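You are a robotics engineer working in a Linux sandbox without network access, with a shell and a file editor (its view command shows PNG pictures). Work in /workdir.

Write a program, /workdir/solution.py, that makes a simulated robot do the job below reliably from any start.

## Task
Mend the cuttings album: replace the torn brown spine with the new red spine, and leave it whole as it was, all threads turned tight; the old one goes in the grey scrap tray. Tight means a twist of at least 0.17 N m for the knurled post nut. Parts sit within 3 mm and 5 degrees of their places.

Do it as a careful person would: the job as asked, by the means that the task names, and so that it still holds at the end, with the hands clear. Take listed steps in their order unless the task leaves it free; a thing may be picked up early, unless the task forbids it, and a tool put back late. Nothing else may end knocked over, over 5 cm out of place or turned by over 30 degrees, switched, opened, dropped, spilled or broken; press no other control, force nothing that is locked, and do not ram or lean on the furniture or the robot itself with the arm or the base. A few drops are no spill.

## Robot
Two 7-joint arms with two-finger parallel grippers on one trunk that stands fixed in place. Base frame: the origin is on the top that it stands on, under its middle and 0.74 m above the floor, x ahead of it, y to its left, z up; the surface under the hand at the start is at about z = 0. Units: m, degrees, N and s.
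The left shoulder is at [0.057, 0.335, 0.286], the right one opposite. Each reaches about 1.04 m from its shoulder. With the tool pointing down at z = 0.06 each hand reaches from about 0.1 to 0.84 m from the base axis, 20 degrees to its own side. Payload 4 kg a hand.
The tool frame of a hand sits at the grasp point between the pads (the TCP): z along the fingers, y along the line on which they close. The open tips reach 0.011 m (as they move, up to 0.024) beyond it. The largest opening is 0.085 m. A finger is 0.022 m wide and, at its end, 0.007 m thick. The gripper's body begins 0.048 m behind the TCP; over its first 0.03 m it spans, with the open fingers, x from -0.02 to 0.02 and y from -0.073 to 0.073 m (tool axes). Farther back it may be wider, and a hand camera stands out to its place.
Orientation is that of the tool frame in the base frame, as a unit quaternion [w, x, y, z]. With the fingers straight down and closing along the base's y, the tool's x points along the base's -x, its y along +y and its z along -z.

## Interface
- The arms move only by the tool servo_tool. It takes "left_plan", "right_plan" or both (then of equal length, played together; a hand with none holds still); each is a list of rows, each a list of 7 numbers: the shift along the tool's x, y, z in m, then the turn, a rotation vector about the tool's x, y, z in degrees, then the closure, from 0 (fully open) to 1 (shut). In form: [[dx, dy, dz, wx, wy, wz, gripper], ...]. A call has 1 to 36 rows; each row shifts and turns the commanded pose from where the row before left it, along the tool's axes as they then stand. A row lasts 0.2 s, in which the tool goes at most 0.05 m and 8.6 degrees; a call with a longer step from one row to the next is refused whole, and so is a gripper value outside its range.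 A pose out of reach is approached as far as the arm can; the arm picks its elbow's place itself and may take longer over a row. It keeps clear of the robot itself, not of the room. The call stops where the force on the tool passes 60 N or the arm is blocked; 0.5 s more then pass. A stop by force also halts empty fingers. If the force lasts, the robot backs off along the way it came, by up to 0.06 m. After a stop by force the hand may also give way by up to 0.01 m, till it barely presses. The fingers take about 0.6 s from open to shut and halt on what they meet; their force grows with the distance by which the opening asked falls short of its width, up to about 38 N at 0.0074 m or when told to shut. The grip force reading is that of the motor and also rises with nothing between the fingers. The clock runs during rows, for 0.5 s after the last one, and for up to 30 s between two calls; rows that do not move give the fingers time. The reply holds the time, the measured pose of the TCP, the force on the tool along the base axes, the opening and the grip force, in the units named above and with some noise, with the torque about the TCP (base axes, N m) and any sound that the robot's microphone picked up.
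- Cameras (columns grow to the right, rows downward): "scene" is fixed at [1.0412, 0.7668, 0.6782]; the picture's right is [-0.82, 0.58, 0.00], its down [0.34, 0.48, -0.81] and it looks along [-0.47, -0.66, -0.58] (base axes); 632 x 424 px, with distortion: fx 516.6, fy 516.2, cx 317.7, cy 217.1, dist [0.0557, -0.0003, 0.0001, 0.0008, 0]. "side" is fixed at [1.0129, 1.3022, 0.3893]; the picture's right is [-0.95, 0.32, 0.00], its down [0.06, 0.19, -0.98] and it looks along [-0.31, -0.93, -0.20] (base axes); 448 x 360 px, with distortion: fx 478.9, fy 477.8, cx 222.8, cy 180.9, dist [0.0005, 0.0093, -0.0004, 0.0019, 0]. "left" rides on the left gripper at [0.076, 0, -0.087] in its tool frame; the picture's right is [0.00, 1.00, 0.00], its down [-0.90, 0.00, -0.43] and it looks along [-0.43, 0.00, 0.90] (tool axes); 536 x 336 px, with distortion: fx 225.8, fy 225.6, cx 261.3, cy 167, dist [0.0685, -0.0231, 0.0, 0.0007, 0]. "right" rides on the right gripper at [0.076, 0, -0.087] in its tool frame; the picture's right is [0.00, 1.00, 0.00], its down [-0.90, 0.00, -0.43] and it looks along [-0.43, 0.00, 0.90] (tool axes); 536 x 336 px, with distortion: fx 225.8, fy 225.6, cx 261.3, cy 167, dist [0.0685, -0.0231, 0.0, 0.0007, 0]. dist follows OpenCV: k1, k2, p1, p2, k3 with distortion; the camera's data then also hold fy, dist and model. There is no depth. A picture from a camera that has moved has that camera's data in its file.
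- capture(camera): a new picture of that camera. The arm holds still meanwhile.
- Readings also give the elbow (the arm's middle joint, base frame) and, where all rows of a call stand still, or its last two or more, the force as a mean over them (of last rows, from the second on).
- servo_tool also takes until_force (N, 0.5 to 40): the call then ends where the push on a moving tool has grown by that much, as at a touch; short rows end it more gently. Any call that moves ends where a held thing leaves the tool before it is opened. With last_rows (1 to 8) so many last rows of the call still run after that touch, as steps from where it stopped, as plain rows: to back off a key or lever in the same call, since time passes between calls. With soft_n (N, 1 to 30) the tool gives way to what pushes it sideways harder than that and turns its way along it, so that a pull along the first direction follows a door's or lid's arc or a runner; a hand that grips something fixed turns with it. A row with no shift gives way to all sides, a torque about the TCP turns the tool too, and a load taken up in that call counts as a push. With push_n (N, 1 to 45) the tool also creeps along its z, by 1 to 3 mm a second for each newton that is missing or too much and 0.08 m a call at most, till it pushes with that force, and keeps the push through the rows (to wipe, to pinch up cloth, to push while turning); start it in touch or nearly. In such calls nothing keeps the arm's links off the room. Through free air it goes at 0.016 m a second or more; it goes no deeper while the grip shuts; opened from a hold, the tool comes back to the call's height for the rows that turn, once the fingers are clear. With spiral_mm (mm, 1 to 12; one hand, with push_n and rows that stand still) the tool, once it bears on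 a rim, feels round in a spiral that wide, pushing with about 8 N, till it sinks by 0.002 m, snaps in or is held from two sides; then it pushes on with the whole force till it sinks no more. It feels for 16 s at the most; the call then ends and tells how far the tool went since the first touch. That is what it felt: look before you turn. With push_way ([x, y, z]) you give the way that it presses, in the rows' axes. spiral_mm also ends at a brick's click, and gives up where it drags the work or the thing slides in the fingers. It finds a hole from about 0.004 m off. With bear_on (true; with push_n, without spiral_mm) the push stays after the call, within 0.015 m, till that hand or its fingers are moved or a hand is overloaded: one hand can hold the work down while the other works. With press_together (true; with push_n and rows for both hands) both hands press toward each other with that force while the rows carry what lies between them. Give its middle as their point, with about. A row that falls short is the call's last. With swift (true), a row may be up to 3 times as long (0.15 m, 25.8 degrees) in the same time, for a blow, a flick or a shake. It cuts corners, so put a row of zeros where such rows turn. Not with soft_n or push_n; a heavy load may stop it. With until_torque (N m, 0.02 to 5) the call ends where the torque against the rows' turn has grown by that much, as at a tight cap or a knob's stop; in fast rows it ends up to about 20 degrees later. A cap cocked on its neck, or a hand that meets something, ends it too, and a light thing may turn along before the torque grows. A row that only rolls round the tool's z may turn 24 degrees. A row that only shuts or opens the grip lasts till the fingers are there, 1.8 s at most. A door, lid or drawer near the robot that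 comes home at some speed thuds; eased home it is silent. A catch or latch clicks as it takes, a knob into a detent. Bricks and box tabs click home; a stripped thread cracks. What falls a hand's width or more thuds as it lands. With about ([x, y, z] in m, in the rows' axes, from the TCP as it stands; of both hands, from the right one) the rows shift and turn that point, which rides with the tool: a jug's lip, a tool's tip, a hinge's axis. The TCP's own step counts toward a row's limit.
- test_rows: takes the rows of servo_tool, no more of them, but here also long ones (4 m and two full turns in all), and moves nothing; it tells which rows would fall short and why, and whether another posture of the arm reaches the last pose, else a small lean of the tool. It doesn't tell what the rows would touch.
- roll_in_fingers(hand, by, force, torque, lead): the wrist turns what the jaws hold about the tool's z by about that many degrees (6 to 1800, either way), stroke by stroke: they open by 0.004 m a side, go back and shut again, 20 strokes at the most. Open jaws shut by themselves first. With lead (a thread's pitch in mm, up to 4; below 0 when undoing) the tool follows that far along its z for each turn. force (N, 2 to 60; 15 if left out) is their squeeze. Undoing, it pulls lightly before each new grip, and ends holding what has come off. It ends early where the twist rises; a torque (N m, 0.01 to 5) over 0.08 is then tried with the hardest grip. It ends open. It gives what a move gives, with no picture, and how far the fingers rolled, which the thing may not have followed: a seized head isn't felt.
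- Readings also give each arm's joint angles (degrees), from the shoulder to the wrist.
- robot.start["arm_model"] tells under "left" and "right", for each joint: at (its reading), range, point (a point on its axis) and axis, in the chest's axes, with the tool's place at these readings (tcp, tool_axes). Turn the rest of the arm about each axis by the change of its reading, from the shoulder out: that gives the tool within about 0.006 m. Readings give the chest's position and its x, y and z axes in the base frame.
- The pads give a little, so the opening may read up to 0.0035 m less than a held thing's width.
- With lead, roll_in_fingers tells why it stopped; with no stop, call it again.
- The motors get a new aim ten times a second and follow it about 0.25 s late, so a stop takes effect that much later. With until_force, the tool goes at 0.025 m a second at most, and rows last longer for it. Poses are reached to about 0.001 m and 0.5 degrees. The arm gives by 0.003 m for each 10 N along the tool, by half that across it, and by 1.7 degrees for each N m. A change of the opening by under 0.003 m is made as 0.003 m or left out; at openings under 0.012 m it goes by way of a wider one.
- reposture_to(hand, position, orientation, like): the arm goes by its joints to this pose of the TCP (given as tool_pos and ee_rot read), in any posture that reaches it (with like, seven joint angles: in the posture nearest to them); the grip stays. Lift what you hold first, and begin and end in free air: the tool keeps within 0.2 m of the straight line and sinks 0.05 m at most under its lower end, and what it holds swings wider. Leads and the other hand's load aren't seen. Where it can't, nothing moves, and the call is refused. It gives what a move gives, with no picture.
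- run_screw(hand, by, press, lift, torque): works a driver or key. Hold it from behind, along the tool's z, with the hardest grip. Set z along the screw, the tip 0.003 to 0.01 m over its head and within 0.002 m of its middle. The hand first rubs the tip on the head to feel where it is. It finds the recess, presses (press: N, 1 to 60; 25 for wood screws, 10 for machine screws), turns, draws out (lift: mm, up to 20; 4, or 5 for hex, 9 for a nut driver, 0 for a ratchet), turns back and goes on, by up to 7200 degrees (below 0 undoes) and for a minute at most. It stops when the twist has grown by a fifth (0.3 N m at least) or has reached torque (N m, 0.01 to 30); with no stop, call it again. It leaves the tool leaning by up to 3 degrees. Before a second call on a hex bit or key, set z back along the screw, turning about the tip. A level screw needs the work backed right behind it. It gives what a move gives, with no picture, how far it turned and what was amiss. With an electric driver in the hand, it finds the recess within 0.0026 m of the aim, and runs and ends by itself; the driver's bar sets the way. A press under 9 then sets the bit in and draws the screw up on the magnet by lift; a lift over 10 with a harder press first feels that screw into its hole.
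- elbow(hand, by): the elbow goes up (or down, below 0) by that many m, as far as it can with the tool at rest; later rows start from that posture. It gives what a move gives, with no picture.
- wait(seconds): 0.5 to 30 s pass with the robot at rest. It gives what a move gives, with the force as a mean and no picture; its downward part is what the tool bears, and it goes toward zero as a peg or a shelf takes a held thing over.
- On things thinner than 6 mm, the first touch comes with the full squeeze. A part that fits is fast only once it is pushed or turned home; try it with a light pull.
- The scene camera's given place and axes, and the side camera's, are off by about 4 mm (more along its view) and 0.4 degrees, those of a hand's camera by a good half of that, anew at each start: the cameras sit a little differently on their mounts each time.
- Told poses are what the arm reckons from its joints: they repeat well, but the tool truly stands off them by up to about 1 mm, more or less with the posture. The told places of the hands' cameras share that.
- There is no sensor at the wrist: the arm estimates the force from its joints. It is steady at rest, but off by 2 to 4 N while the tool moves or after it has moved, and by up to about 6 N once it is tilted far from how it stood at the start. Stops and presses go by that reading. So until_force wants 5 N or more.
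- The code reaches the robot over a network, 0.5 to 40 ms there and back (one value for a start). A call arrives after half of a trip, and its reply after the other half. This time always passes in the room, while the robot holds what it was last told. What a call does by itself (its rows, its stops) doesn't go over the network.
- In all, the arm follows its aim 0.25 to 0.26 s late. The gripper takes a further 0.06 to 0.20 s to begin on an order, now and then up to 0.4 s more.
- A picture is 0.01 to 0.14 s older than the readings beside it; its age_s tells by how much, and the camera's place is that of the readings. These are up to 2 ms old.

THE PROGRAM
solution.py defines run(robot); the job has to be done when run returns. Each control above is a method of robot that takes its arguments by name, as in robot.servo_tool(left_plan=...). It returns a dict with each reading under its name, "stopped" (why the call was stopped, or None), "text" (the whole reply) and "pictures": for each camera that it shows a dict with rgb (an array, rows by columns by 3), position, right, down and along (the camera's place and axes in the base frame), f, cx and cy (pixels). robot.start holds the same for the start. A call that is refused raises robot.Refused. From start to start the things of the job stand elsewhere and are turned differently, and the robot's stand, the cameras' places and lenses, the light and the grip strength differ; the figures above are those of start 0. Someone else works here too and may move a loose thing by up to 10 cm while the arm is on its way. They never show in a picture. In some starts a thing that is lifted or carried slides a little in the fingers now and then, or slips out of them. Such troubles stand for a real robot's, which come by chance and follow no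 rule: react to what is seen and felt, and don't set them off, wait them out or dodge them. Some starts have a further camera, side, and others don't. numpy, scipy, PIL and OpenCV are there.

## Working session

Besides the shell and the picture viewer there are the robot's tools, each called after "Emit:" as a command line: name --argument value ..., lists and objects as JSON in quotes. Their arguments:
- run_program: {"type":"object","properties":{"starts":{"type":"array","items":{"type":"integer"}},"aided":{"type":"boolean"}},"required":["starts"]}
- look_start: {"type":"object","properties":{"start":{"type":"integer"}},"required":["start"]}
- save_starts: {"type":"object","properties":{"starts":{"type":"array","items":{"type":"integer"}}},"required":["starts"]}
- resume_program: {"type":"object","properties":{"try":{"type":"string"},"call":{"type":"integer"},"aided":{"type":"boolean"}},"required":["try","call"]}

Start 0 reads:
clock: 0.0
left_tool_pos: [0.4761, 0.2626, 0.2995]
left_ee_rot: [0.0, 0.0, 1.0, 0.0]
left_contact_force: [0.0, 0.0, 0.0]
left_torque: [0.01, 0.01, -0.01]
left_grip_width: 0.0852
left_grasp_force: 0.0
left_joint angles: [-31.0, 27.7, -62.3, 87.2, 24.7, 80.0, 147.1]
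left_elbow: [0.219, 0.4361, 0.6611]
right_tool_pos: [0.4385, -0.1392, 0.2959]
right_ee_rot: [0.0, 0.0, 1.0, 0.0]
right_contact_force: [0.1, 0.1, 0.2]
right_torque: [-0.01, 0.01, 0.0]
right_grip_width: 0.0852
right_grasp_force: 0.1
right_joint angles: [-0.5, 20.9, -38.4, 87.8, 13.2, 75.9, 140.6]
right_elbow: [0.206, -0.3381, 0.6801]
chest position: [-0.0001, -0.0001, 0.2858]
chest axes: [[1.0, 0.0004, 0.0], [-0.0004, 1.0, 0.0], [0.0, 0.0, 1.0]]
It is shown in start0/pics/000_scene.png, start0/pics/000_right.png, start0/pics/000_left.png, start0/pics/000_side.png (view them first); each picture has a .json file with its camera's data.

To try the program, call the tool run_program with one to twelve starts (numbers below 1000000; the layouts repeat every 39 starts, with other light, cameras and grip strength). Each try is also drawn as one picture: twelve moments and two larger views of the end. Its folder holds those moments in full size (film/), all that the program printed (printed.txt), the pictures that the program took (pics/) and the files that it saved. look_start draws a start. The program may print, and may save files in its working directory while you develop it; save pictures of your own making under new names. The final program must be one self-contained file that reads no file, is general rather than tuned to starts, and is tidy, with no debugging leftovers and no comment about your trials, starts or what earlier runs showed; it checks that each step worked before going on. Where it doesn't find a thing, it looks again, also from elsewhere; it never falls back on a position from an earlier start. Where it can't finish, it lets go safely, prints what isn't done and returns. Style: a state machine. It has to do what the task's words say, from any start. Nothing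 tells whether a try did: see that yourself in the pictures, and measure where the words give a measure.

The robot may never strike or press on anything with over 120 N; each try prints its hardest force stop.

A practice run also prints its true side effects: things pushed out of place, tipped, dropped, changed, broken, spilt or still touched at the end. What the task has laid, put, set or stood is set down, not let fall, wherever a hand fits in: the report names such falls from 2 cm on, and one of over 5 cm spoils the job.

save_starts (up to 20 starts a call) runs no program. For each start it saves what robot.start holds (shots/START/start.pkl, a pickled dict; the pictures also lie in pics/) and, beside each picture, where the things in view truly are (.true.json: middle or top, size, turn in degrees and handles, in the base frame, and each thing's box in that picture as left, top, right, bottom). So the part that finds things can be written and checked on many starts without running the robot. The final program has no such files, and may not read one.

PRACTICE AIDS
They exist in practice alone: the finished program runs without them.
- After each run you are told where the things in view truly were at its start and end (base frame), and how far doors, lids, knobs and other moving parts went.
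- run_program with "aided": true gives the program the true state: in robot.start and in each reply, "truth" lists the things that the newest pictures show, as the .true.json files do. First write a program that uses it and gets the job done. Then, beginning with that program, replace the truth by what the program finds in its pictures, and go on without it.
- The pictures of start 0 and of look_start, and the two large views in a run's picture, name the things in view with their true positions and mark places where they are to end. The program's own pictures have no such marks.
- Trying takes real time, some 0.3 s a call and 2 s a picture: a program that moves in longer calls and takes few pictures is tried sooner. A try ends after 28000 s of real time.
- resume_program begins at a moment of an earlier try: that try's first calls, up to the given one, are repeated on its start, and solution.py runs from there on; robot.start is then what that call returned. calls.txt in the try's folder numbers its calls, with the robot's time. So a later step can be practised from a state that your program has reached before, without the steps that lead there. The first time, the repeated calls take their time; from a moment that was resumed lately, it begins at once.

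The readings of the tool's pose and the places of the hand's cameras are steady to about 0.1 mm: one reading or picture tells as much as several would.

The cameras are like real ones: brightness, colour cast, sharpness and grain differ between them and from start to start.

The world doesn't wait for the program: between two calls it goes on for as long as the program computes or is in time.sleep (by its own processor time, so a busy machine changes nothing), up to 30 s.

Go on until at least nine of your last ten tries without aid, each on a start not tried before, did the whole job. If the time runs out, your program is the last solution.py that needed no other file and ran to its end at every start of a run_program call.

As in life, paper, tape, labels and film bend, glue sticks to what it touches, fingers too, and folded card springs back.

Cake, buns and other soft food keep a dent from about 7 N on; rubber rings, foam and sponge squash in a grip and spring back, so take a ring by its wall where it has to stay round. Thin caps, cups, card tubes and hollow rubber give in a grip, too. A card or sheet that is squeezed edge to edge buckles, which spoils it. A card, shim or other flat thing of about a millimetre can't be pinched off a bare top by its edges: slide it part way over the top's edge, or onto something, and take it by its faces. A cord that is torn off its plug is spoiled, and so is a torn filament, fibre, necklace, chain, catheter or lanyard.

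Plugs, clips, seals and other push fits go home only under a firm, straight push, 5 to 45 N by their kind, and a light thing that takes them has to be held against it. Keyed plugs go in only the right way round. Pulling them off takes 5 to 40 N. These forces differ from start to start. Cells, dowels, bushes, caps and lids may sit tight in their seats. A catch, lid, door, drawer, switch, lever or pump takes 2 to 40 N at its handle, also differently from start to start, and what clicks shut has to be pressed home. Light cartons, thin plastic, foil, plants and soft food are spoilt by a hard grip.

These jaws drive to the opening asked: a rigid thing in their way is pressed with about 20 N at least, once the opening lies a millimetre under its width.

```bash
cd /workdir; ls -laR . | head -50; cat start0/pics/*.json; nproc; free -g; python3 -V
```

```text
.:
total 16
drwxr-xr-x  4 agent agent 4096 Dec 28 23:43 .
drwxr-xr-x 22 root  root  4096 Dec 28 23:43 ..
drwxr-xr-x  2 agent agent 4096 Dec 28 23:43 pics
drwxr-xr-x  3 agent agent 4096 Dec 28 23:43 start0

./pics:
total 8
drwxr-xr-x 2 agent agent 4096 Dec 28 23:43 .
drwxr-xr-x 4 agent agent 4096 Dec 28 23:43 ..

./start0:
total 12
drwxr-xr-x 3 agent agent 4096 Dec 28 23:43 .
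drwxr-xr-x 4 agent agent 4096 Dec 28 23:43 ..
drwxr-xr-x 2 agent agent 4096 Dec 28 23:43 pics

./start0/pics:
total 1200
drwxr-xr-x 2 agent agent   4096 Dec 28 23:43 .
drwxr-xr-x 3 agent agent   4096 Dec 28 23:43 ..
-rw-r--r-- 1 agent agent    267 Jan  1  1970 000_left.json
-rw-r--r-- 1 agent agent 259265 Jan  1  1970 000_left.png
-rw-r--r-- 1 agent agent    269 Jan  1  1970 000_right.json
-rw-r--r-- 1 agent agent 292821 Jan  1  1970 000_right.png
-rw-r--r-- 1 agent agent    275 Jan  1  1970 000_scene.json
-rw-r--r-- 1 agent agent 388262 Jan  1  1970 000_scene.png
-rw-r--r-- 1 agent agent    275 Jan  1  1970 000_side.json
-rw-r--r-- 1 agent agent 255113 Jan  1  1970 000_side.png
{"position": [0.4, 0.2639, 0.3855], "right": [-0.0004, 1.0, 0.0006], "down": [0.9029, 0.0001, 0.4298], "along": [0.4298, 0.0007, -0.9029], "f": 225.8, "cx": 261.3, "cy": 167.0, "fy": 225.6, "dist": [0.0685, -0.0231, 0.0, 0.0007, 0], "model": "radial", "age_s": 0.055}{"position": [0.3631, -0.1388, 0.3826], "right": [0.0004, 1.0, 0.0014], "down": [0.9024, -0.001, 0.4308], "along": [0.4308, 0.001, -0.9024], "f": 225.8, "cx": 261.3, "cy": 167.0, "fy": 225.6, "dist": [0.0685, -0.0231, 0.0, 0.0007, 0], "model": "radial", "age_s": 0.051}{"position": [1.0412, 0.7668, 0.6782], "right": [-0.8168, 0.577, 0.0], "down": [0.3361, 0.4759, -0.8128], "along": [-0.4689, -0.6638, -0.5826], "f": 516.6, "cx": 317.7, "cy": 217.1, "fy": 516.2, "dist": [0.0557, -0.0003, 0.0001, 0.0008, 0], "model": "radial", "age_s": 0.109}{"position": [1.0129, 1.3022, 0.3893], "right": [-0.9477, 0.319, 0.0], "down": [0.0628, 0.1865, -0.9804], "along": [-0.3128, -0.9292, -0.1968], "f": 478.9, "cx": 222.8, "cy": 180.9, "fy": 477.8, "dist": [0.0005, 0.0093, -0.0004, 0.0019, 0], "model": "radial", "age_s": 0.124}2
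               total        used        free      shared  buff/cache   available
Mem:               3           0           3           0           0           3
Swap:              0           0           0
Python 3.13.15
```

View /workdir/start0/pics/000_scene.png

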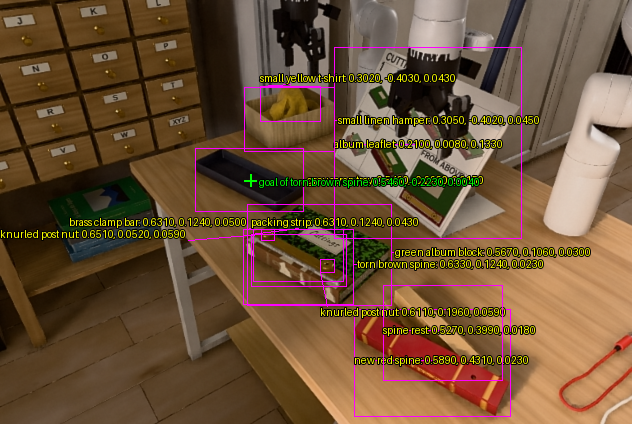

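View /workdir/start0/pics/000_right.png

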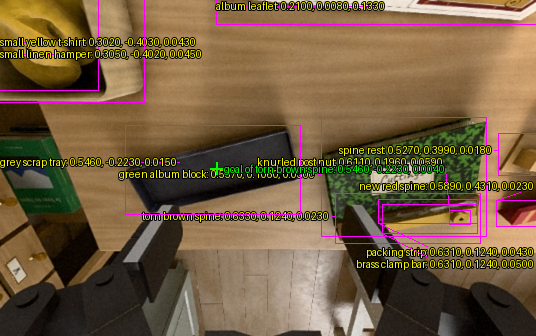

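View /workdir/start0/pics/000_left.png

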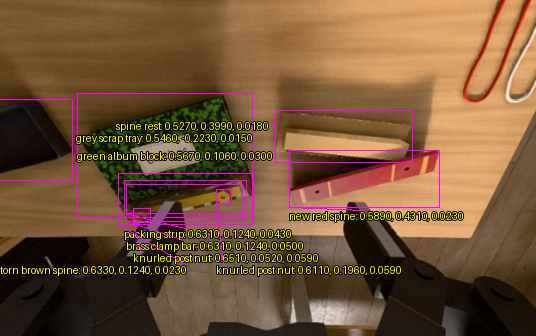

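View /workdir/start0/pics/000_side.png

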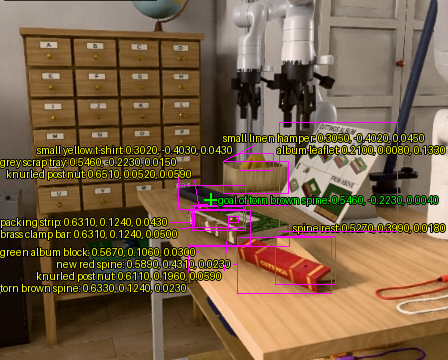

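Emit:
save_starts --starts '[0,1,2,3,4,5,6,7,8,9,10,11,12,13,14,15,16,17,18,19]'

```text
shots/0: start.pkl, pics/000_scene.true.json, pics/000_right.true.json, pics/000_left.true.json, pics/000_side.true.json
shots/1: start.pkl, pics/000_scene.true.json, pics/000_right.true.json, pics/000_left.true.json, pics/000_side.true.json
shots/2: start.pkl, pics/000_scene.true.json, pics/000_right.true.json, pics/000_left.true.json, pics/000_side.true.json
shots/3: start.pkl, pics/000_scene.true.json, pics/000_right.true.json, pics/000_left.true.json, pics/000_side.true.json
shots/4: start.pkl, pics/000_scene.true.json, pics/000_right.true.json, pics/000_left.true.json, pics/000_side.true.json
shots/5: start.pkl, pics/000_scene.true.json, pics/000_right.true.json, pics/000_left.true.json, pics/000_side.true.json
shots/6: start.pkl, pics/000_scene.true.json, pics/000_right.true.json, pics/000_left.true.json, pics/000_side.true.json
shots/7: start.pkl, pics/000_scene.true.json, pics/000_right.true.json, pics/000_left.true.json, pics/000_side.true.json
shots/8: start.pkl, pics/000_scene.true.json, pics/000_right.true.json, pics/000_left.true.json, pics/000_side.true.json
shots/9: start.pkl, pics/000_scene.true.json, pics/000_right.true.json, pics/000_left.true.json, pics/000_side.true.json
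shots/10: start.pkl, pics/000_scene.true.json, pics/000_right.true.json, pics/000_left.true.json, pics/000_side.true.json
shots/11: start.pkl, pics/000_scene.true.json, pics/000_right.true.json, pics/000_left.true.json, pics/000_side.true.json
shots/12: start.pkl, pics/000_scene.true.json, pics/000_right.true.json, pics/000_left.true.json, pics/000_side.true.json
shots/13: start.pkl, pics/000_scene.true.json, pics/000_right.true.json, pics/000_left.true.json, pics/000_side.true.json
shots/14: start.pkl, pics/000_scene.true.json, pics/000_right.true.json, pics/000_left.true.json, pics/000_side.true.json
shots/15: start.pkl, pics/000_scene.true.json, pics/000_right.true.json, pics/000_left.true.json, pics/000_side.true.json
shots/16: start.pkl, pics/000_scene.true.json, pics/000_right.true.json, pics/000_left.true.json, pics/000_side.true.json
shots/17: start.pkl, pics/000_scene.true.json, pics/000_right.true.json, pics/000_left.true.json, pics/000_side.true.json
shots/18: start.pkl, pics/000_scene.true.json, pics/000_right.true.json, pics/000_left.true.json, pics/000_side.true.json
shots/19: start.pkl, pics/000_scene.true.json, pics/000_right.true.json, pics/000_left.true.json, pics/000_side.true.json
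```

Emit:
save_starts --starts '[20,21,22,23,24,25,26,27,28,29,30,31,32,33,34,35,36,37,38]'

```text
shots/20: start.pkl, pics/000_scene.true.json, pics/000_right.true.json, pics/000_left.true.json, pics/000_side.true.json
shots/21: start.pkl, pics/000_scene.true.json, pics/000_right.true.json, pics/000_left.true.json, pics/000_side.true.json
shots/22: start.pkl, pics/000_scene.true.json, pics/000_right.true.json, pics/000_left.true.json, pics/000_side.true.json
shots/23: start.pkl, pics/000_scene.true.json, pics/000_right.true.json, pics/000_left.true.json, pics/000_side.true.json
shots/24: start.pkl, pics/000_scene.true.json, pics/000_right.true.json, pics/000_left.true.json, pics/000_side.true.json
shots/25: start.pkl, pics/000_scene.true.json, pics/000_right.true.json, pics/000_left.true.json, pics/000_side.true.json
shots/26: start.pkl, pics/000_scene.true.json, pics/000_right.true.json, pics/000_left.true.json, pics/000_side.true.json
shots/27: start.pkl, pics/000_scene.true.json, pics/000_right.true.json, pics/000_left.true.json, pics/000_side.true.json
shots/28: start.pkl, pics/000_scene.true.json, pics/000_right.true.json, pics/000_left.true.json, pics/000_side.true.json
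shots/29: start.pkl, pics/000_scene.true.json, pics/000_right.true.json, pics/000_left.true.json, pics/000_side.true.json
shots/30: start.pkl, pics/000_scene.true.json, pics/000_right.true.json, pics/000_left.true.json, pics/000_side.true.json
shots/31: start.pkl, pics/000_scene.true.json, pics/000_right.true.json, pics/000_left.true.json, pics/000_side.true.json
shots/32: start.pkl, pics/000_scene.true.json, pics/000_right.true.json, pics/000_left.true.json, pics/000_side.true.json
shots/33: start.pkl, pics/000_scene.true.json, pics/000_right.true.json, pics/000_left.true.json, pics/000_side.true.json
shots/34: start.pkl, pics/000_scene.true.json, pics/000_right.true.json, pics/000_left.true.json, pics/000_side.true.json
shots/35: start.pkl, pics/000_scene.true.json, pics/000_right.true.json, pics/000_left.true.json, pics/000_side.true.json
shots/36: start.pkl, pics/000_scene.true.json, pics/000_right.true.json, pics/000_left.true.json, pics/000_side.true.json
shots/37: start.pkl, pics/000_scene.true.json, pics/000_right.true.json, pics/000_left.true.json, pics/000_side.true.json
shots/38: start.pkl, pics/000_scene.true.json, pics/000_right.true.json, pics/000_left.true.json, pics/000_side.true.json
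```

```bash
cd /workdir; ls -R shots/0; cat shots/0/pics/000_scene.true.json; python3 -c "
import pickle
d=pickle.load(open('shots/0/start.pkl','rb'))
for k,v in d.items():
    if k=='pictures':
        for c,p in v.items(): print(c,{a:(b if a!='rgb' else b.shape) for a,b in p.items()})
    else: print(k,':',v)
"
```

```text
shots/0:
pics
start.pkl

shots/0/pics:
000_left.json
000_left.png
000_left.true.json
000_right.json
000_right.png
000_right.true.json
000_scene.json
000_scene.png
000_scene.true.json
000_side.json
000_side.png
000_side.true.json
{"time_s": 0.0, "things": [{"name": "green album block", "centre": [0.567, 0.106, 0.03], "size": [0.24, 0.17, 0.06], "yaw": 105.0, "tilt": 0, "foot_top_z": [0.0, 0.06], "box": [247, 204, 391, 305]}, {"name": "new red spine", "centre": [0.589, 0.431, 0.023], "size": [0.24, 0.044, 0.034], "yaw": 108.0, "tilt": 17, "foot_top_z": [0.0, 0.045], "box": [354, 309, 510, 416]}, {"name": "packing strip", "centre": [0.631, 0.124, 0.043], "size": [0.22, 0.026, 0.006], "yaw": 105.0, "tilt": 0, "foot_top_z": [0.04, 0.046], "box": [251, 234, 346, 286]}, {"name": "brass clamp bar", "centre": [0.631, 0.124, 0.05], "size": [0.21, 0.018, 0.008], "yaw": 105.0, "tilt": 0, "foot_top_z": [0.046, 0.054], "box": [253, 229, 343, 281]}, {"name": "knurled post nut", "centre": [0.651, 0.052, 0.059], "size": [0.025, 0.025, 0.01], "yaw": 105.0, "tilt": 0, "foot_top_z": [0.054, 0.064], "box": [261, 229, 274, 240]}, {"name": "knurled post nut", "centre": [0.611, 0.196, 0.059], "size": [0.025, 0.025, 0.01], "yaw": 105.0, "tilt": 0, "foot_top_z": [0.054, 0.064], "box": [320, 259, 334, 272]}, {"name": "torn brown spine", "centre": [0.633, 0.124, 0.023], "size": [0.24, 0.044, 0.034], "yaw": 105.0, "tilt": 0, "foot_top_z": [0.006, 0.04], "box": [243, 229, 353,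 304]}, {"name": "grey scrap tray", "top": [0.546, -0.223, 0.004], "size": [0.28, 0.086], "yaw": 105.0}, {"name": "grey scrap tray", "centre": [0.546, -0.223, 0.015], "size": [0.29, 0.095, 0.03], "yaw": 105.0, "tilt": 0, "foot_top_z": [0.0, 0.03], "box": [195, 148, 303, 211]}, {"name": "spine rest", "centre": [0.527, 0.399, 0.018], "size": [0.22, 0.07, 0.035], "yaw": 84.0, "tilt": 0, "foot_top_z": [0.0, 0.035], "box": [383, 285, 502, 380]}, {"name": "album leaflet", "centre": [0.21, 0.008, 0.133], "size": [0.42, 0.193, 0.265], "yaw": 86.0, "tilt": 0, "foot_top_z": [0.0, 0.265], "box": [334, 47, 521, 238]}, {"name": "small yellow t-shirt", "centre": [0.302, -0.403, 0.043], "corners": [[0.205, -0.335, 0.014], [0.249, -0.475, 0.016], [0.399, -0.469, 0.017], [0.366, -0.328, 0.021]], "top_z": 0.133, "own_corners": [[0.365, -0.415, 0.007], [0.286, -0.427, 0.007], [0.279, -0.335, 0.026], [0.357, -0.46, 0.006]], "lies_open": 0.15, "neck": [0.211, -0.349, 0.006], "box": [260, 86, 320, 121]}, {"name": "small linen hamper", "centre": [0.305, -0.402, 0.045], "size": [0.165, 0.215, 0.09], "yaw": 90.0, "tilt": 0, "foot_top_z": [0.0, 0.09], "box": [244, 87, 334, 151]}]}stopped : None
text : clock: 0.0
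left_tool_pos: [0.4761, 0.2626, 0.2995]
left_ee_rot: [0.0, 0.0, 1.0, 0.0]
left_contact_force: [0.0, 0.0, 0.0]
left_torque: [0.01, 0.01, -0.01]
left_grip_width: 0.0852
left_grasp_force: 0.0
left_joint angles: [-31.0, 27.7, -62.3, 87.2, 24.7, 80.0, 147.1]
left_elbow: [0.219, 0.4361, 0.6611]
right_tool_pos: [0.4385, -0.1392, 0.2959]
right_ee_rot: [0.0, 0.0, 1.0, 0.0]
right_contact_force: [0.1, 0.1, 0.2]
right_torque: [-0.01, 0.01, 0.0]
right_grip_width: 0.0852
right_grasp_force: 0.1
right_joint angles: [-0.5, 20.9, -38.4, 87.8, 13.2, 75.9, 140.6]
right_elbow: [0.206, -0.3381, 0.6801]
chest position: [-0.0001, -0.0001, 0.2858]
chest axes: [[1.0, 0.0004, 0.0], [-0.0004, 1.0, 0.0], [0.0, 0.0, 1.0]]
clock : 0.0
left_tool_pos : [0.4761, 0.2626, 0.2995]
left_ee_rot : [0.0, 0.0, 1.0, 0.0]
left_contact_force : [0.0, 0.0, 0.0]
left_torque : [0.01, 0.01, -0.01]
left_grip_width : 0.0852
left_grasp_force : 0.0
left_joint angles : [-31.0, 27.7, -62.3, 87.2, 24.7, 80.0, 147.1]
left_elbow : [0.219, 0.4361, 0.6611]
right_tool_pos : [0.4385, -0.1392, 0.2959]
right_ee_rot : [0.0, 0.0, 1.0, 0.0]
right_contact_force : [0.1, 0.1, 0.2]
right_torque : [-0.01, 0.01, 0.0]
right_grip_width : 0.0852
right_grasp_force : 0.1
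right_joint angles : [-0.5, 20.9, -38.4, 87.8, 13.2, 75.9, 140.6]
right_elbow : [0.206, -0.3381, 0.6801]
chest position : [-0.0001, -0.0001, 0.2858]
chest axes : [[1.0, 0.0004, 0.0], [-0.0004, 1.0, 0.0], [0.0, 0.0, 1.0]]
scene {'position': array([1.0412, 0.7668, 0.6782]), 'right': array([-0.8168,  0.577 ,  0.    ]), 'down': array([ 0.3361,  0.4759, -0.8128]), 'along': array([-0.4689, -0.6638, -0.5826]), 'f': 516.6, 'cx': 317.7, 'cy': 217.1, 'fy': 516.2, 'dist': array([ 0.0557, -0.0003,  0.0001,  0.0008,  0.    ]), 'model': 'radial', 'age_s': 0.109, 'rgb': (424, 632, 3)}
right {'position': array([ 0.3631, -0.1388,  0.3826]), 'right': array([4.0e-04, 1.0e+00, 1.4e-03]), 'down': array([ 0.9024, -0.001 ,  0.4308]), 'along': array([ 0.4308,  0.001 , -0.9024]), 'f': 225.8, 'cx': 261.3, 'cy': 167.0, 'fy': 225.6, 'dist': array([ 0.0685, -0.0231,  0.    ,  0.0007,  0.    ]), 'model': 'radial', 'age_s': 0.051, 'rgb': (336, 536, 3)}
left {'position': array([0.4   , 0.2639, 0.3855]), 'right': array([-4.e-04,  1.e+00,  6.e-04]), 'down': array([9.029e-01, 1.000e-04, 4.298e-01]), 'along': array([ 4.298e-01,  7.000e-04, -9.029e-01]), 'f': 225.8, 'cx': 261.3, 'cy': 167.0, 'fy': 225.6, 'dist': array([ 0.0685, -0.0231,  0.    ,  0.0007,  0.    ]), 'model': 'radial', 'age_s': 0.055, 'rgb': (336, 536, 3)}
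side {'position': array([1.0129, 1.3022, 0.3893]), 'right': array([-0.9477,  0.319 ,  0.    ]), 'down': array([ 0.0628,  0.1865, -0.9804]), 'along': array([-0.3128, -0.9292, -0.1968]), 'f': 478.9, 'cx': 222.8, 'cy': 180.9, 'fy': 477.8, 'dist': array([ 0.0005,  0.0093, -0.0004,  0.0019,  0.    ]), 'model': 'radial', 'age_s': 0.124, 'rgb': (360, 448, 3)}
arm_model : {'left': {'at': [-30.99, 27.71, -62.28, 87.24, 24.69, 80.01, 147.1], 'range': [[-175.0, 175.0], [-126.0, 126.0], [-175.0, 175.0], [2.0, 145.0], [-175.0, 175.0], [-117.0, 117.0], [-175.0, 175.0]], 'point': [[0.06, 0.33, -0.1283], [0.0572, 0.3346, 0.0], [0.1378, 0.3904, 0.1863], [0.2189, 0.4357, 0.3752], [0.3886, 0.3192, 0.3416], [0.4761, 0.2624, 0.3233], [0.476, 0.2622, 0.1558]], 'axis': [[0.0, 0.0, -1.0], [-0.5149, 0.8572, 0.0], [0.3986, 0.2394, 0.8853], [0.4322, 0.8023, -0.4116], [0.8271, -0.5346, -0.1735], [0.5428, 0.8399, -0.0002], [-0.0001, -0.0002, -1.0]], 'slides': [False, False, False, False, False, False, False], 'tcp': [0.476, 0.2622, 0.0137], 'tool_axes': [[-1.0, -0.0005, 0.0001], [-0.0005, 1.0, -0.0002], [-0.0001, -0.0002, -1.0]]}, 'right': {'at': [-0.48, 20.88, -38.45, 87.81, 13.23, 75.88, 140.61], 'range': [[-175.0, 175.0], [-126.0, 126.0], [-175.0, 175.0], [2.0, 145.0], [-175.0, 175.0], [-117.0, 117.0], [-175.0, 175.0]], 'point': [[0.06, -0.33, -0.1283], [0.06, -0.3354, 0.0], [0.1349, -0.3424, 0.1966], [0.2062, -0.338, 0.3946], [0.3589, -0.2048, 0.3453], [0.4382, -0.1395, 0.3196], [0.4382, -0.1393, 0.1521]], 'axis': [[0.0, 0.0, 1.0], [0.0084, 1.0, 0.0], [-0.3564, 0.003, -0.9343], [-0.5744, 0.788, 0.2216], [-0.75, -0.6151, 0.2431], [-0.6342, 0.7732, -0.0003], [-0.0008, -0.0003, 1.0]], 'slides': [False, False, False, False, False, False, False], 'tcp': [0.4383, -0.1392, 0.0101], 'tool_axes': [[-1.0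, 0.0005, -0.0008], [0.0005, 1.0, 0.0003], [0.0008, 0.0003, -1.0]]}}
```

```bash
cd /workdir; mkdir -p tmp; cat > tmp/up.py <<'E'
import sys
from PIL import Image
def up(src,dst,k=2,box=None):
    im=Image.open(src).convert('RGB')
    if box: im=im.crop(box)
    im.resize((int(im.width*k),int(im.height*k)),Image.LANCZOS).save(dst)
if __name__=='__main__':
    a=sys.argv
    up(a[1],a[2],float(a[3]),tuple(map(int,a[4:8])) if len(a)>4 else None)
E
python3 tmp/up.py shots/0/pics/000_scene.png tmp/a.png 2.4; python3 tmp/up.py shots/0/pics/000_left.png tmp/b.png 2.8; python3 tmp/up.py shots/0/pics/000_side.png tmp/c.png 4 150 100 420 320
python3 - <<'E'
import json,glob
for s in range(39):
    d=json.load(open(f'/workdir/shots/{s}/pics/000_scene.true.json'))
    print(s,' | '.join(f"{t['name'].split()[-1]} {t.get('centre',t.get('top'))} {t.get('yaw')}" for t in d['things'] if t['name'] in('green album block','new red spine','spine rest','album leaflet') or (t['name']=='grey scrap tray' and 'centre' in t)))
import collections
c=collections.Counter()
for s in range(39):
    d=json.load(open(f'/workdir/shots/{s}/pics/000_scene.true.json'))
    for t in d['things']: c[(t['name'],tuple(t.get('size',[])))]+=1
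for k,v in sorted(c.items()): print(k,v)
E
```

```text
0 block [0.567, 0.106, 0.03] 105.0 | spine [0.589, 0.431, 0.023] 108.0 | tray [0.546, -0.223, 0.015] 105.0 | rest [0.527, 0.399, 0.018] 84.0 | leaflet [0.21, 0.008, 0.133] 86.0
1 block [0.544, 0.01, 0.03] 127.0 | spine [0.515, 0.344, 0.026] 105.0 | tray [0.501, -0.317, 0.015] 81.0 | leaflet [0.215, 0.032, 0.133] 87.0 | rest [0.514, 0.344, 0.018] 105.0
2 block [0.527, 0.115, 0.03] 56.0 | spine [0.594, 0.467, 0.004] -89.0 | tray [0.506, -0.212, 0.015] 82.0 | leaflet [0.242, 0.228, 0.133] 84.0 | rest [0.461, 0.407, 0.018] 78.0
3 block [0.586, -0.083, 0.03] 102.0 | spine [0.415, 0.238, 0.007] -74.0 | leaflet [0.242, -0.019, 0.133] 103.0 | tray [0.551, -0.429, 0.015] 94.0 | rest [0.491, 0.224, 0.018] 92.0
4 block [0.493, 0.104, 0.03] 75.0 | spine [0.561, 0.444, 0.004] 99.0 | tray [0.488, -0.246, 0.015] 87.0 | rest [0.469, 0.439, 0.018] 85.0 | leaflet [0.236, 0.061, 0.133] 81.0
5 block [0.468, 0.178, 0.03] 74.0 | spine [0.539, 0.518, 0.024] 92.0 | tray [0.535, -0.128, 0.015] 97.0 | rest [0.505, 0.5, 0.018] 76.0 | leaflet [0.218, 0.045, 0.133] 90.0
6 block [0.429, 0.124, 0.03] 91.0 | spine [0.519, 0.417, 0.026] 91.0 | tray [0.538, -0.222, 0.015] 99.0 | leaflet [0.197, 0.027, 0.133] 98.0 | rest [0.517, 0.417, 0.018] 91.0
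7 block [0.47, 0.052, 0.03] 93.0 | spine [0.565, 0.337, 0.022] 75.0 | tray [0.538, -0.282, 0.015] 107.0 | rest [0.504, 0.307, 0.018] 100.0 | leaflet [0.186, 0.013, 0.133] 91.0
8 block [0.567, 0.009, 0.03] 86.0 | spine [0.516, 0.309, 0.026] 93.0 | tray [0.55, -0.291, 0.015] 74.0 | leaflet [0.204, 0.056, 0.133] 97.0 | rest [0.514, 0.309, 0.018] 93.0
9 block [0.496, 0.115, 0.03] 55.0 | spine [0.571, 0.484, 0.004] -60.0 | tray [0.508, -0.233, 0.015] 91.0 | leaflet [0.198, -0.006, 0.133] 97.0 | rest [0.525, 0.398, 0.018] 120.0
10 block [0.472, 0.13, 0.03] 77.0 | spine [0.518, 0.448, 0.024] 99.0 | tray [0.524, -0.188, 0.015] 80.0 | leaflet [0.223, 0.027, 0.133] 88.0 | rest [0.49, 0.432, 0.018] 89.0
11 block [0.62, 0.037, 0.03] 97.0 | spine [0.57, 0.321, 0.004] -72.0 | rest [0.471, 0.311, 0.018] 89.0 | tray [0.541, -0.278, 0.015] 73.0 | leaflet [0.204, -0.016, 0.133] 79.0
12 block [0.561, 0.122, 0.03] 64.0 | spine [0.481, 0.432, 0.026] 106.0 | tray [0.526, -0.209, 0.015] 86.0 | rest [0.479, 0.431, 0.018] 106.0 | leaflet [0.249, 0.089, 0.133] 81.0
13 block [0.587, 0.021, 0.03] 126.0 | spine [0.506, 0.388, 0.025] -156.0 | rest [0.517, 0.31, 0.018] 84.0 | tray [0.535, -0.291, 0.015] 94.0 | leaflet [0.216, -0.013, 0.133] 74.0
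14 block [0.496, -0.093, 0.03] 73.0 | spine [0.565, 0.263, 0.007] -97.0 | rest [0.509, 0.197, 0.018] 85.0 | tray [0.498, -0.416, 0.015] 95.0 | leaflet [0.19, 0.01, 0.133] 99.0
15 block [0.441, 0.008, 0.03] 90.0 | spine [0.568, 0.315, 0.023] 59.0 | tray [0.536, -0.328, 0.015] 90.0 | rest [0.524, 0.32, 0.018] 80.0 | leaflet [0.169, 0.047, 0.133] 94.0
16 block [0.552, 0.1, 0.03] 82.0 | spine [0.576, 0.419, 0.004] 81.0 | tray [0.545, -0.234, 0.015] 83.0 | leaflet [0.227, 0.013, 0.133] 89.0 | rest [0.487, 0.426, 0.018] 90.0
17 block [0.534, 0.013, 0.03] 63.0 | spine [0.606, 0.401, 0.004] -72.0 | leaflet [0.22, -0.039, 0.133] 108.0 | tray [0.534, -0.309, 0.015] 105.0 | rest [0.485, 0.313, 0.018] 93.0
18 block [0.603, -0.101, 0.03] 99.0 | spine [0.577, 0.204, 0.004] 101.0 | leaflet [0.202, 0.016, 0.133] 86.0 | tray [0.52, -0.394, 0.015] 90.0 | rest [0.464, 0.208, 0.018] 97.0
19 block [0.427, 0.178, 0.03] 79.0 | spine [0.42, 0.493, 0.026] 91.0 | rest [0.418, 0.493, 0.018] 91.0 | leaflet [0.187, 0.032, 0.133] 85.0 | tray [0.507, -0.151, 0.015] 85.0
20 block [0.55, 0.007, 0.03] 111.0 | spine [0.504, 0.305, 0.026] 72.0 | rest [0.502, 0.306, 0.018] 72.0 | tray [0.557, -0.33, 0.015] 93.0 | leaflet [0.184, 0.001, 0.133] 82.0
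21 block [0.552, 0.006, 0.03] 118.0 | spine [0.507, 0.339, 0.026] -87.0 | tray [0.514, -0.305, 0.015] 91.0 | rest [0.517, 0.295, 0.018] 85.0 | leaflet [0.244, -0.034, 0.133] 107.0
22 block [0.316, 0.125, 0.03] -166.0 | spine [-0.046, 0.223, 0.023] -172.0 | leaflet [0.406, -0.171, 0.133] -165.0 | tray [0.676, 0.177, 0.015] -179.0 | rest [0.034, 0.174, 0.018] 168.0
23 block [0.621, -0.099, 0.03] 83.0 | spine [0.479, 0.249, 0.007] 104.0 | leaflet [0.26, -0.01, 0.133] 71.0 | rest [0.52, 0.238, 0.018] 104.0 | tray [0.508, -0.429, 0.015] 80.0
24 block [0.584, 0.109, 0.03] 107.0 | spine [0.474, 0.449, 0.026] 89.0 | tray [0.532, -0.209, 0.015] 79.0 | leaflet [0.246, 0.033, 0.133] 74.0 | rest [0.473, 0.449, 0.018] 89.0
25 block [0.317, 0.139, 0.03] 164.0 | spine [0.009, 0.143, 0.026] 160.0 | leaflet [0.427, -0.173, 0.133] 168.0 | tray [0.69, 0.194, 0.015] 165.0 | rest [0.009, 0.142, 0.018] 160.0
26 block [0.592, 0.131, 0.03] 73.0 | spine [0.549, 0.492, 0.023] 99.0 | rest [0.479, 0.451, 0.018] 69.0 | tray [0.535, -0.183, 0.015] 102.0 | leaflet [0.262, 0.148, 0.133] 93.0
27 block [0.516, 0.115, 0.03] 106.0 | spine [0.501, 0.44, 0.026] 122.0 | leaflet [0.253, 0.088, 0.133] 88.0 | tray [0.558, -0.22, 0.015] 101.0 | rest [0.5, 0.439, 0.018] 122.0
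28 block [0.604, 0.112, 0.03] 94.0 | spine [0.483, 0.416, 0.026] 84.0 | tray [0.509, -0.188, 0.015] 86.0 | leaflet [0.211, -0.021, 0.133] 102.0 | rest [0.47, 0.42, 0.018] 83.0
29 block [0.459, 0.019, 0.03] 65.0 | spine [0.535, 0.311, 0.004] 74.0 | tray [0.441, -0.344, 0.015] 91.0 | leaflet [0.192, 0.049, 0.133] 91.0 | rest [0.414, 0.318, 0.018] 98.0
30 block [0.594, -0.071, 0.03] 105.0 | spine [0.566, 0.226, 0.023] 48.0 | rest [0.516, 0.223, 0.018] 67.0 | leaflet [0.259, -0.019, 0.133] 72.0 | tray [0.516, -0.383, 0.015] 93.0
31 block [0.572, -0.074, 0.03] 117.0 | spine [0.562, 0.261, 0.007] -84.0 | tray [0.519, -0.421, 0.015] 92.0 | rest [0.515, 0.245, 0.018] 95.0 | leaflet [0.219, -0.035, 0.133] 102.0
32 block [0.613, 0.039, 0.03] 91.0 | spine [0.506, 0.313, 0.026] 97.0 | tray [0.496, -0.304, 0.015] 91.0 | rest [0.504, 0.313, 0.018] 97.0 | leaflet [0.193, -0.033, 0.133] 100.0
33 block [0.503, 0.017, 0.03] 66.0 | spine [0.534, 0.411, 0.007] -90.0 | tray [0.511, -0.323, 0.015] 82.0 | rest [0.479, 0.326, 0.018] 85.0 | leaflet [0.184, -0.04, 0.133] 94.0
34 block [0.572, 0.038, 0.03] 88.0 | spine [0.611, 0.335, 0.007] -88.0 | tray [0.546, -0.311, 0.015] 85.0 | leaflet [0.243, 0.001, 0.133] 71.0 | rest [0.511, 0.347, 0.018] 68.0
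35 block [0.436, 0.006, 0.03] 88.0 | spine [0.529, 0.378, 0.026] -96.0 | leaflet [0.186, 0.049, 0.133] 95.0 | tray [0.493, -0.328, 0.015] 93.0
36 block [0.547, -0.004, 0.03] 82.0 | spine [0.433, 0.348, 0.022] -99.0 | tray [0.501, -0.325, 0.015] 93.0 | leaflet [0.182, -0.026, 0.133] 87.0 | rest [0.46, 0.347, 0.018] 79.0
37 block [0.604, 0.004, 0.03] 85.0 | spine [0.524, 0.293, 0.026] 103.0 | tray [0.555, -0.315, 0.015] 113.0 | leaflet [0.233, -0.02, 0.133] 81.0 | rest [0.522, 0.293, 0.018] 103.0
38 block [0.561, -0.046, 0.03] 105.0 | spine [0.508, 0.256, 0.026] 101.0 | tray [0.487, -0.348, 0.015] 94.0 | leaflet [0.239, -0.045, 0.133] 73.0 | rest [0.506, 0.256, 0.018] 101.0
('album leaflet', (0.42, 0.193, 0.265)) 39
('brass clamp bar', (0.21, 0.018, 0.008)) 39
('green album block', (0.24, 0.17, 0.06)) 39
('grey scrap tray', (0.28, 0.086)) 39
('grey scrap tray', (0.29, 0.095, 0.03)) 39
('knurled post nut', (0.025, 0.025, 0.01)) 78
('new red spine', (0.24, 0.044, 0.034)) 39
('packing strip', (0.22, 0.026, 0.006)) 39
('red patch lead', ()) 12
('red patch plug', (0.014, 0.014, 0.072)) 9
('small linen hamper', (0.165, 0.215, 0.09)) 33
('small yellow t-shirt', ()) 34
('spine rest', (0.22, 0.07, 0.035)) 38
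('torn brown spine', (0.24, 0.044, 0.034)) 39
('white patch lead', ()) 3
('white patch plug', (0.014, 0.014, 0.072)) 1
```

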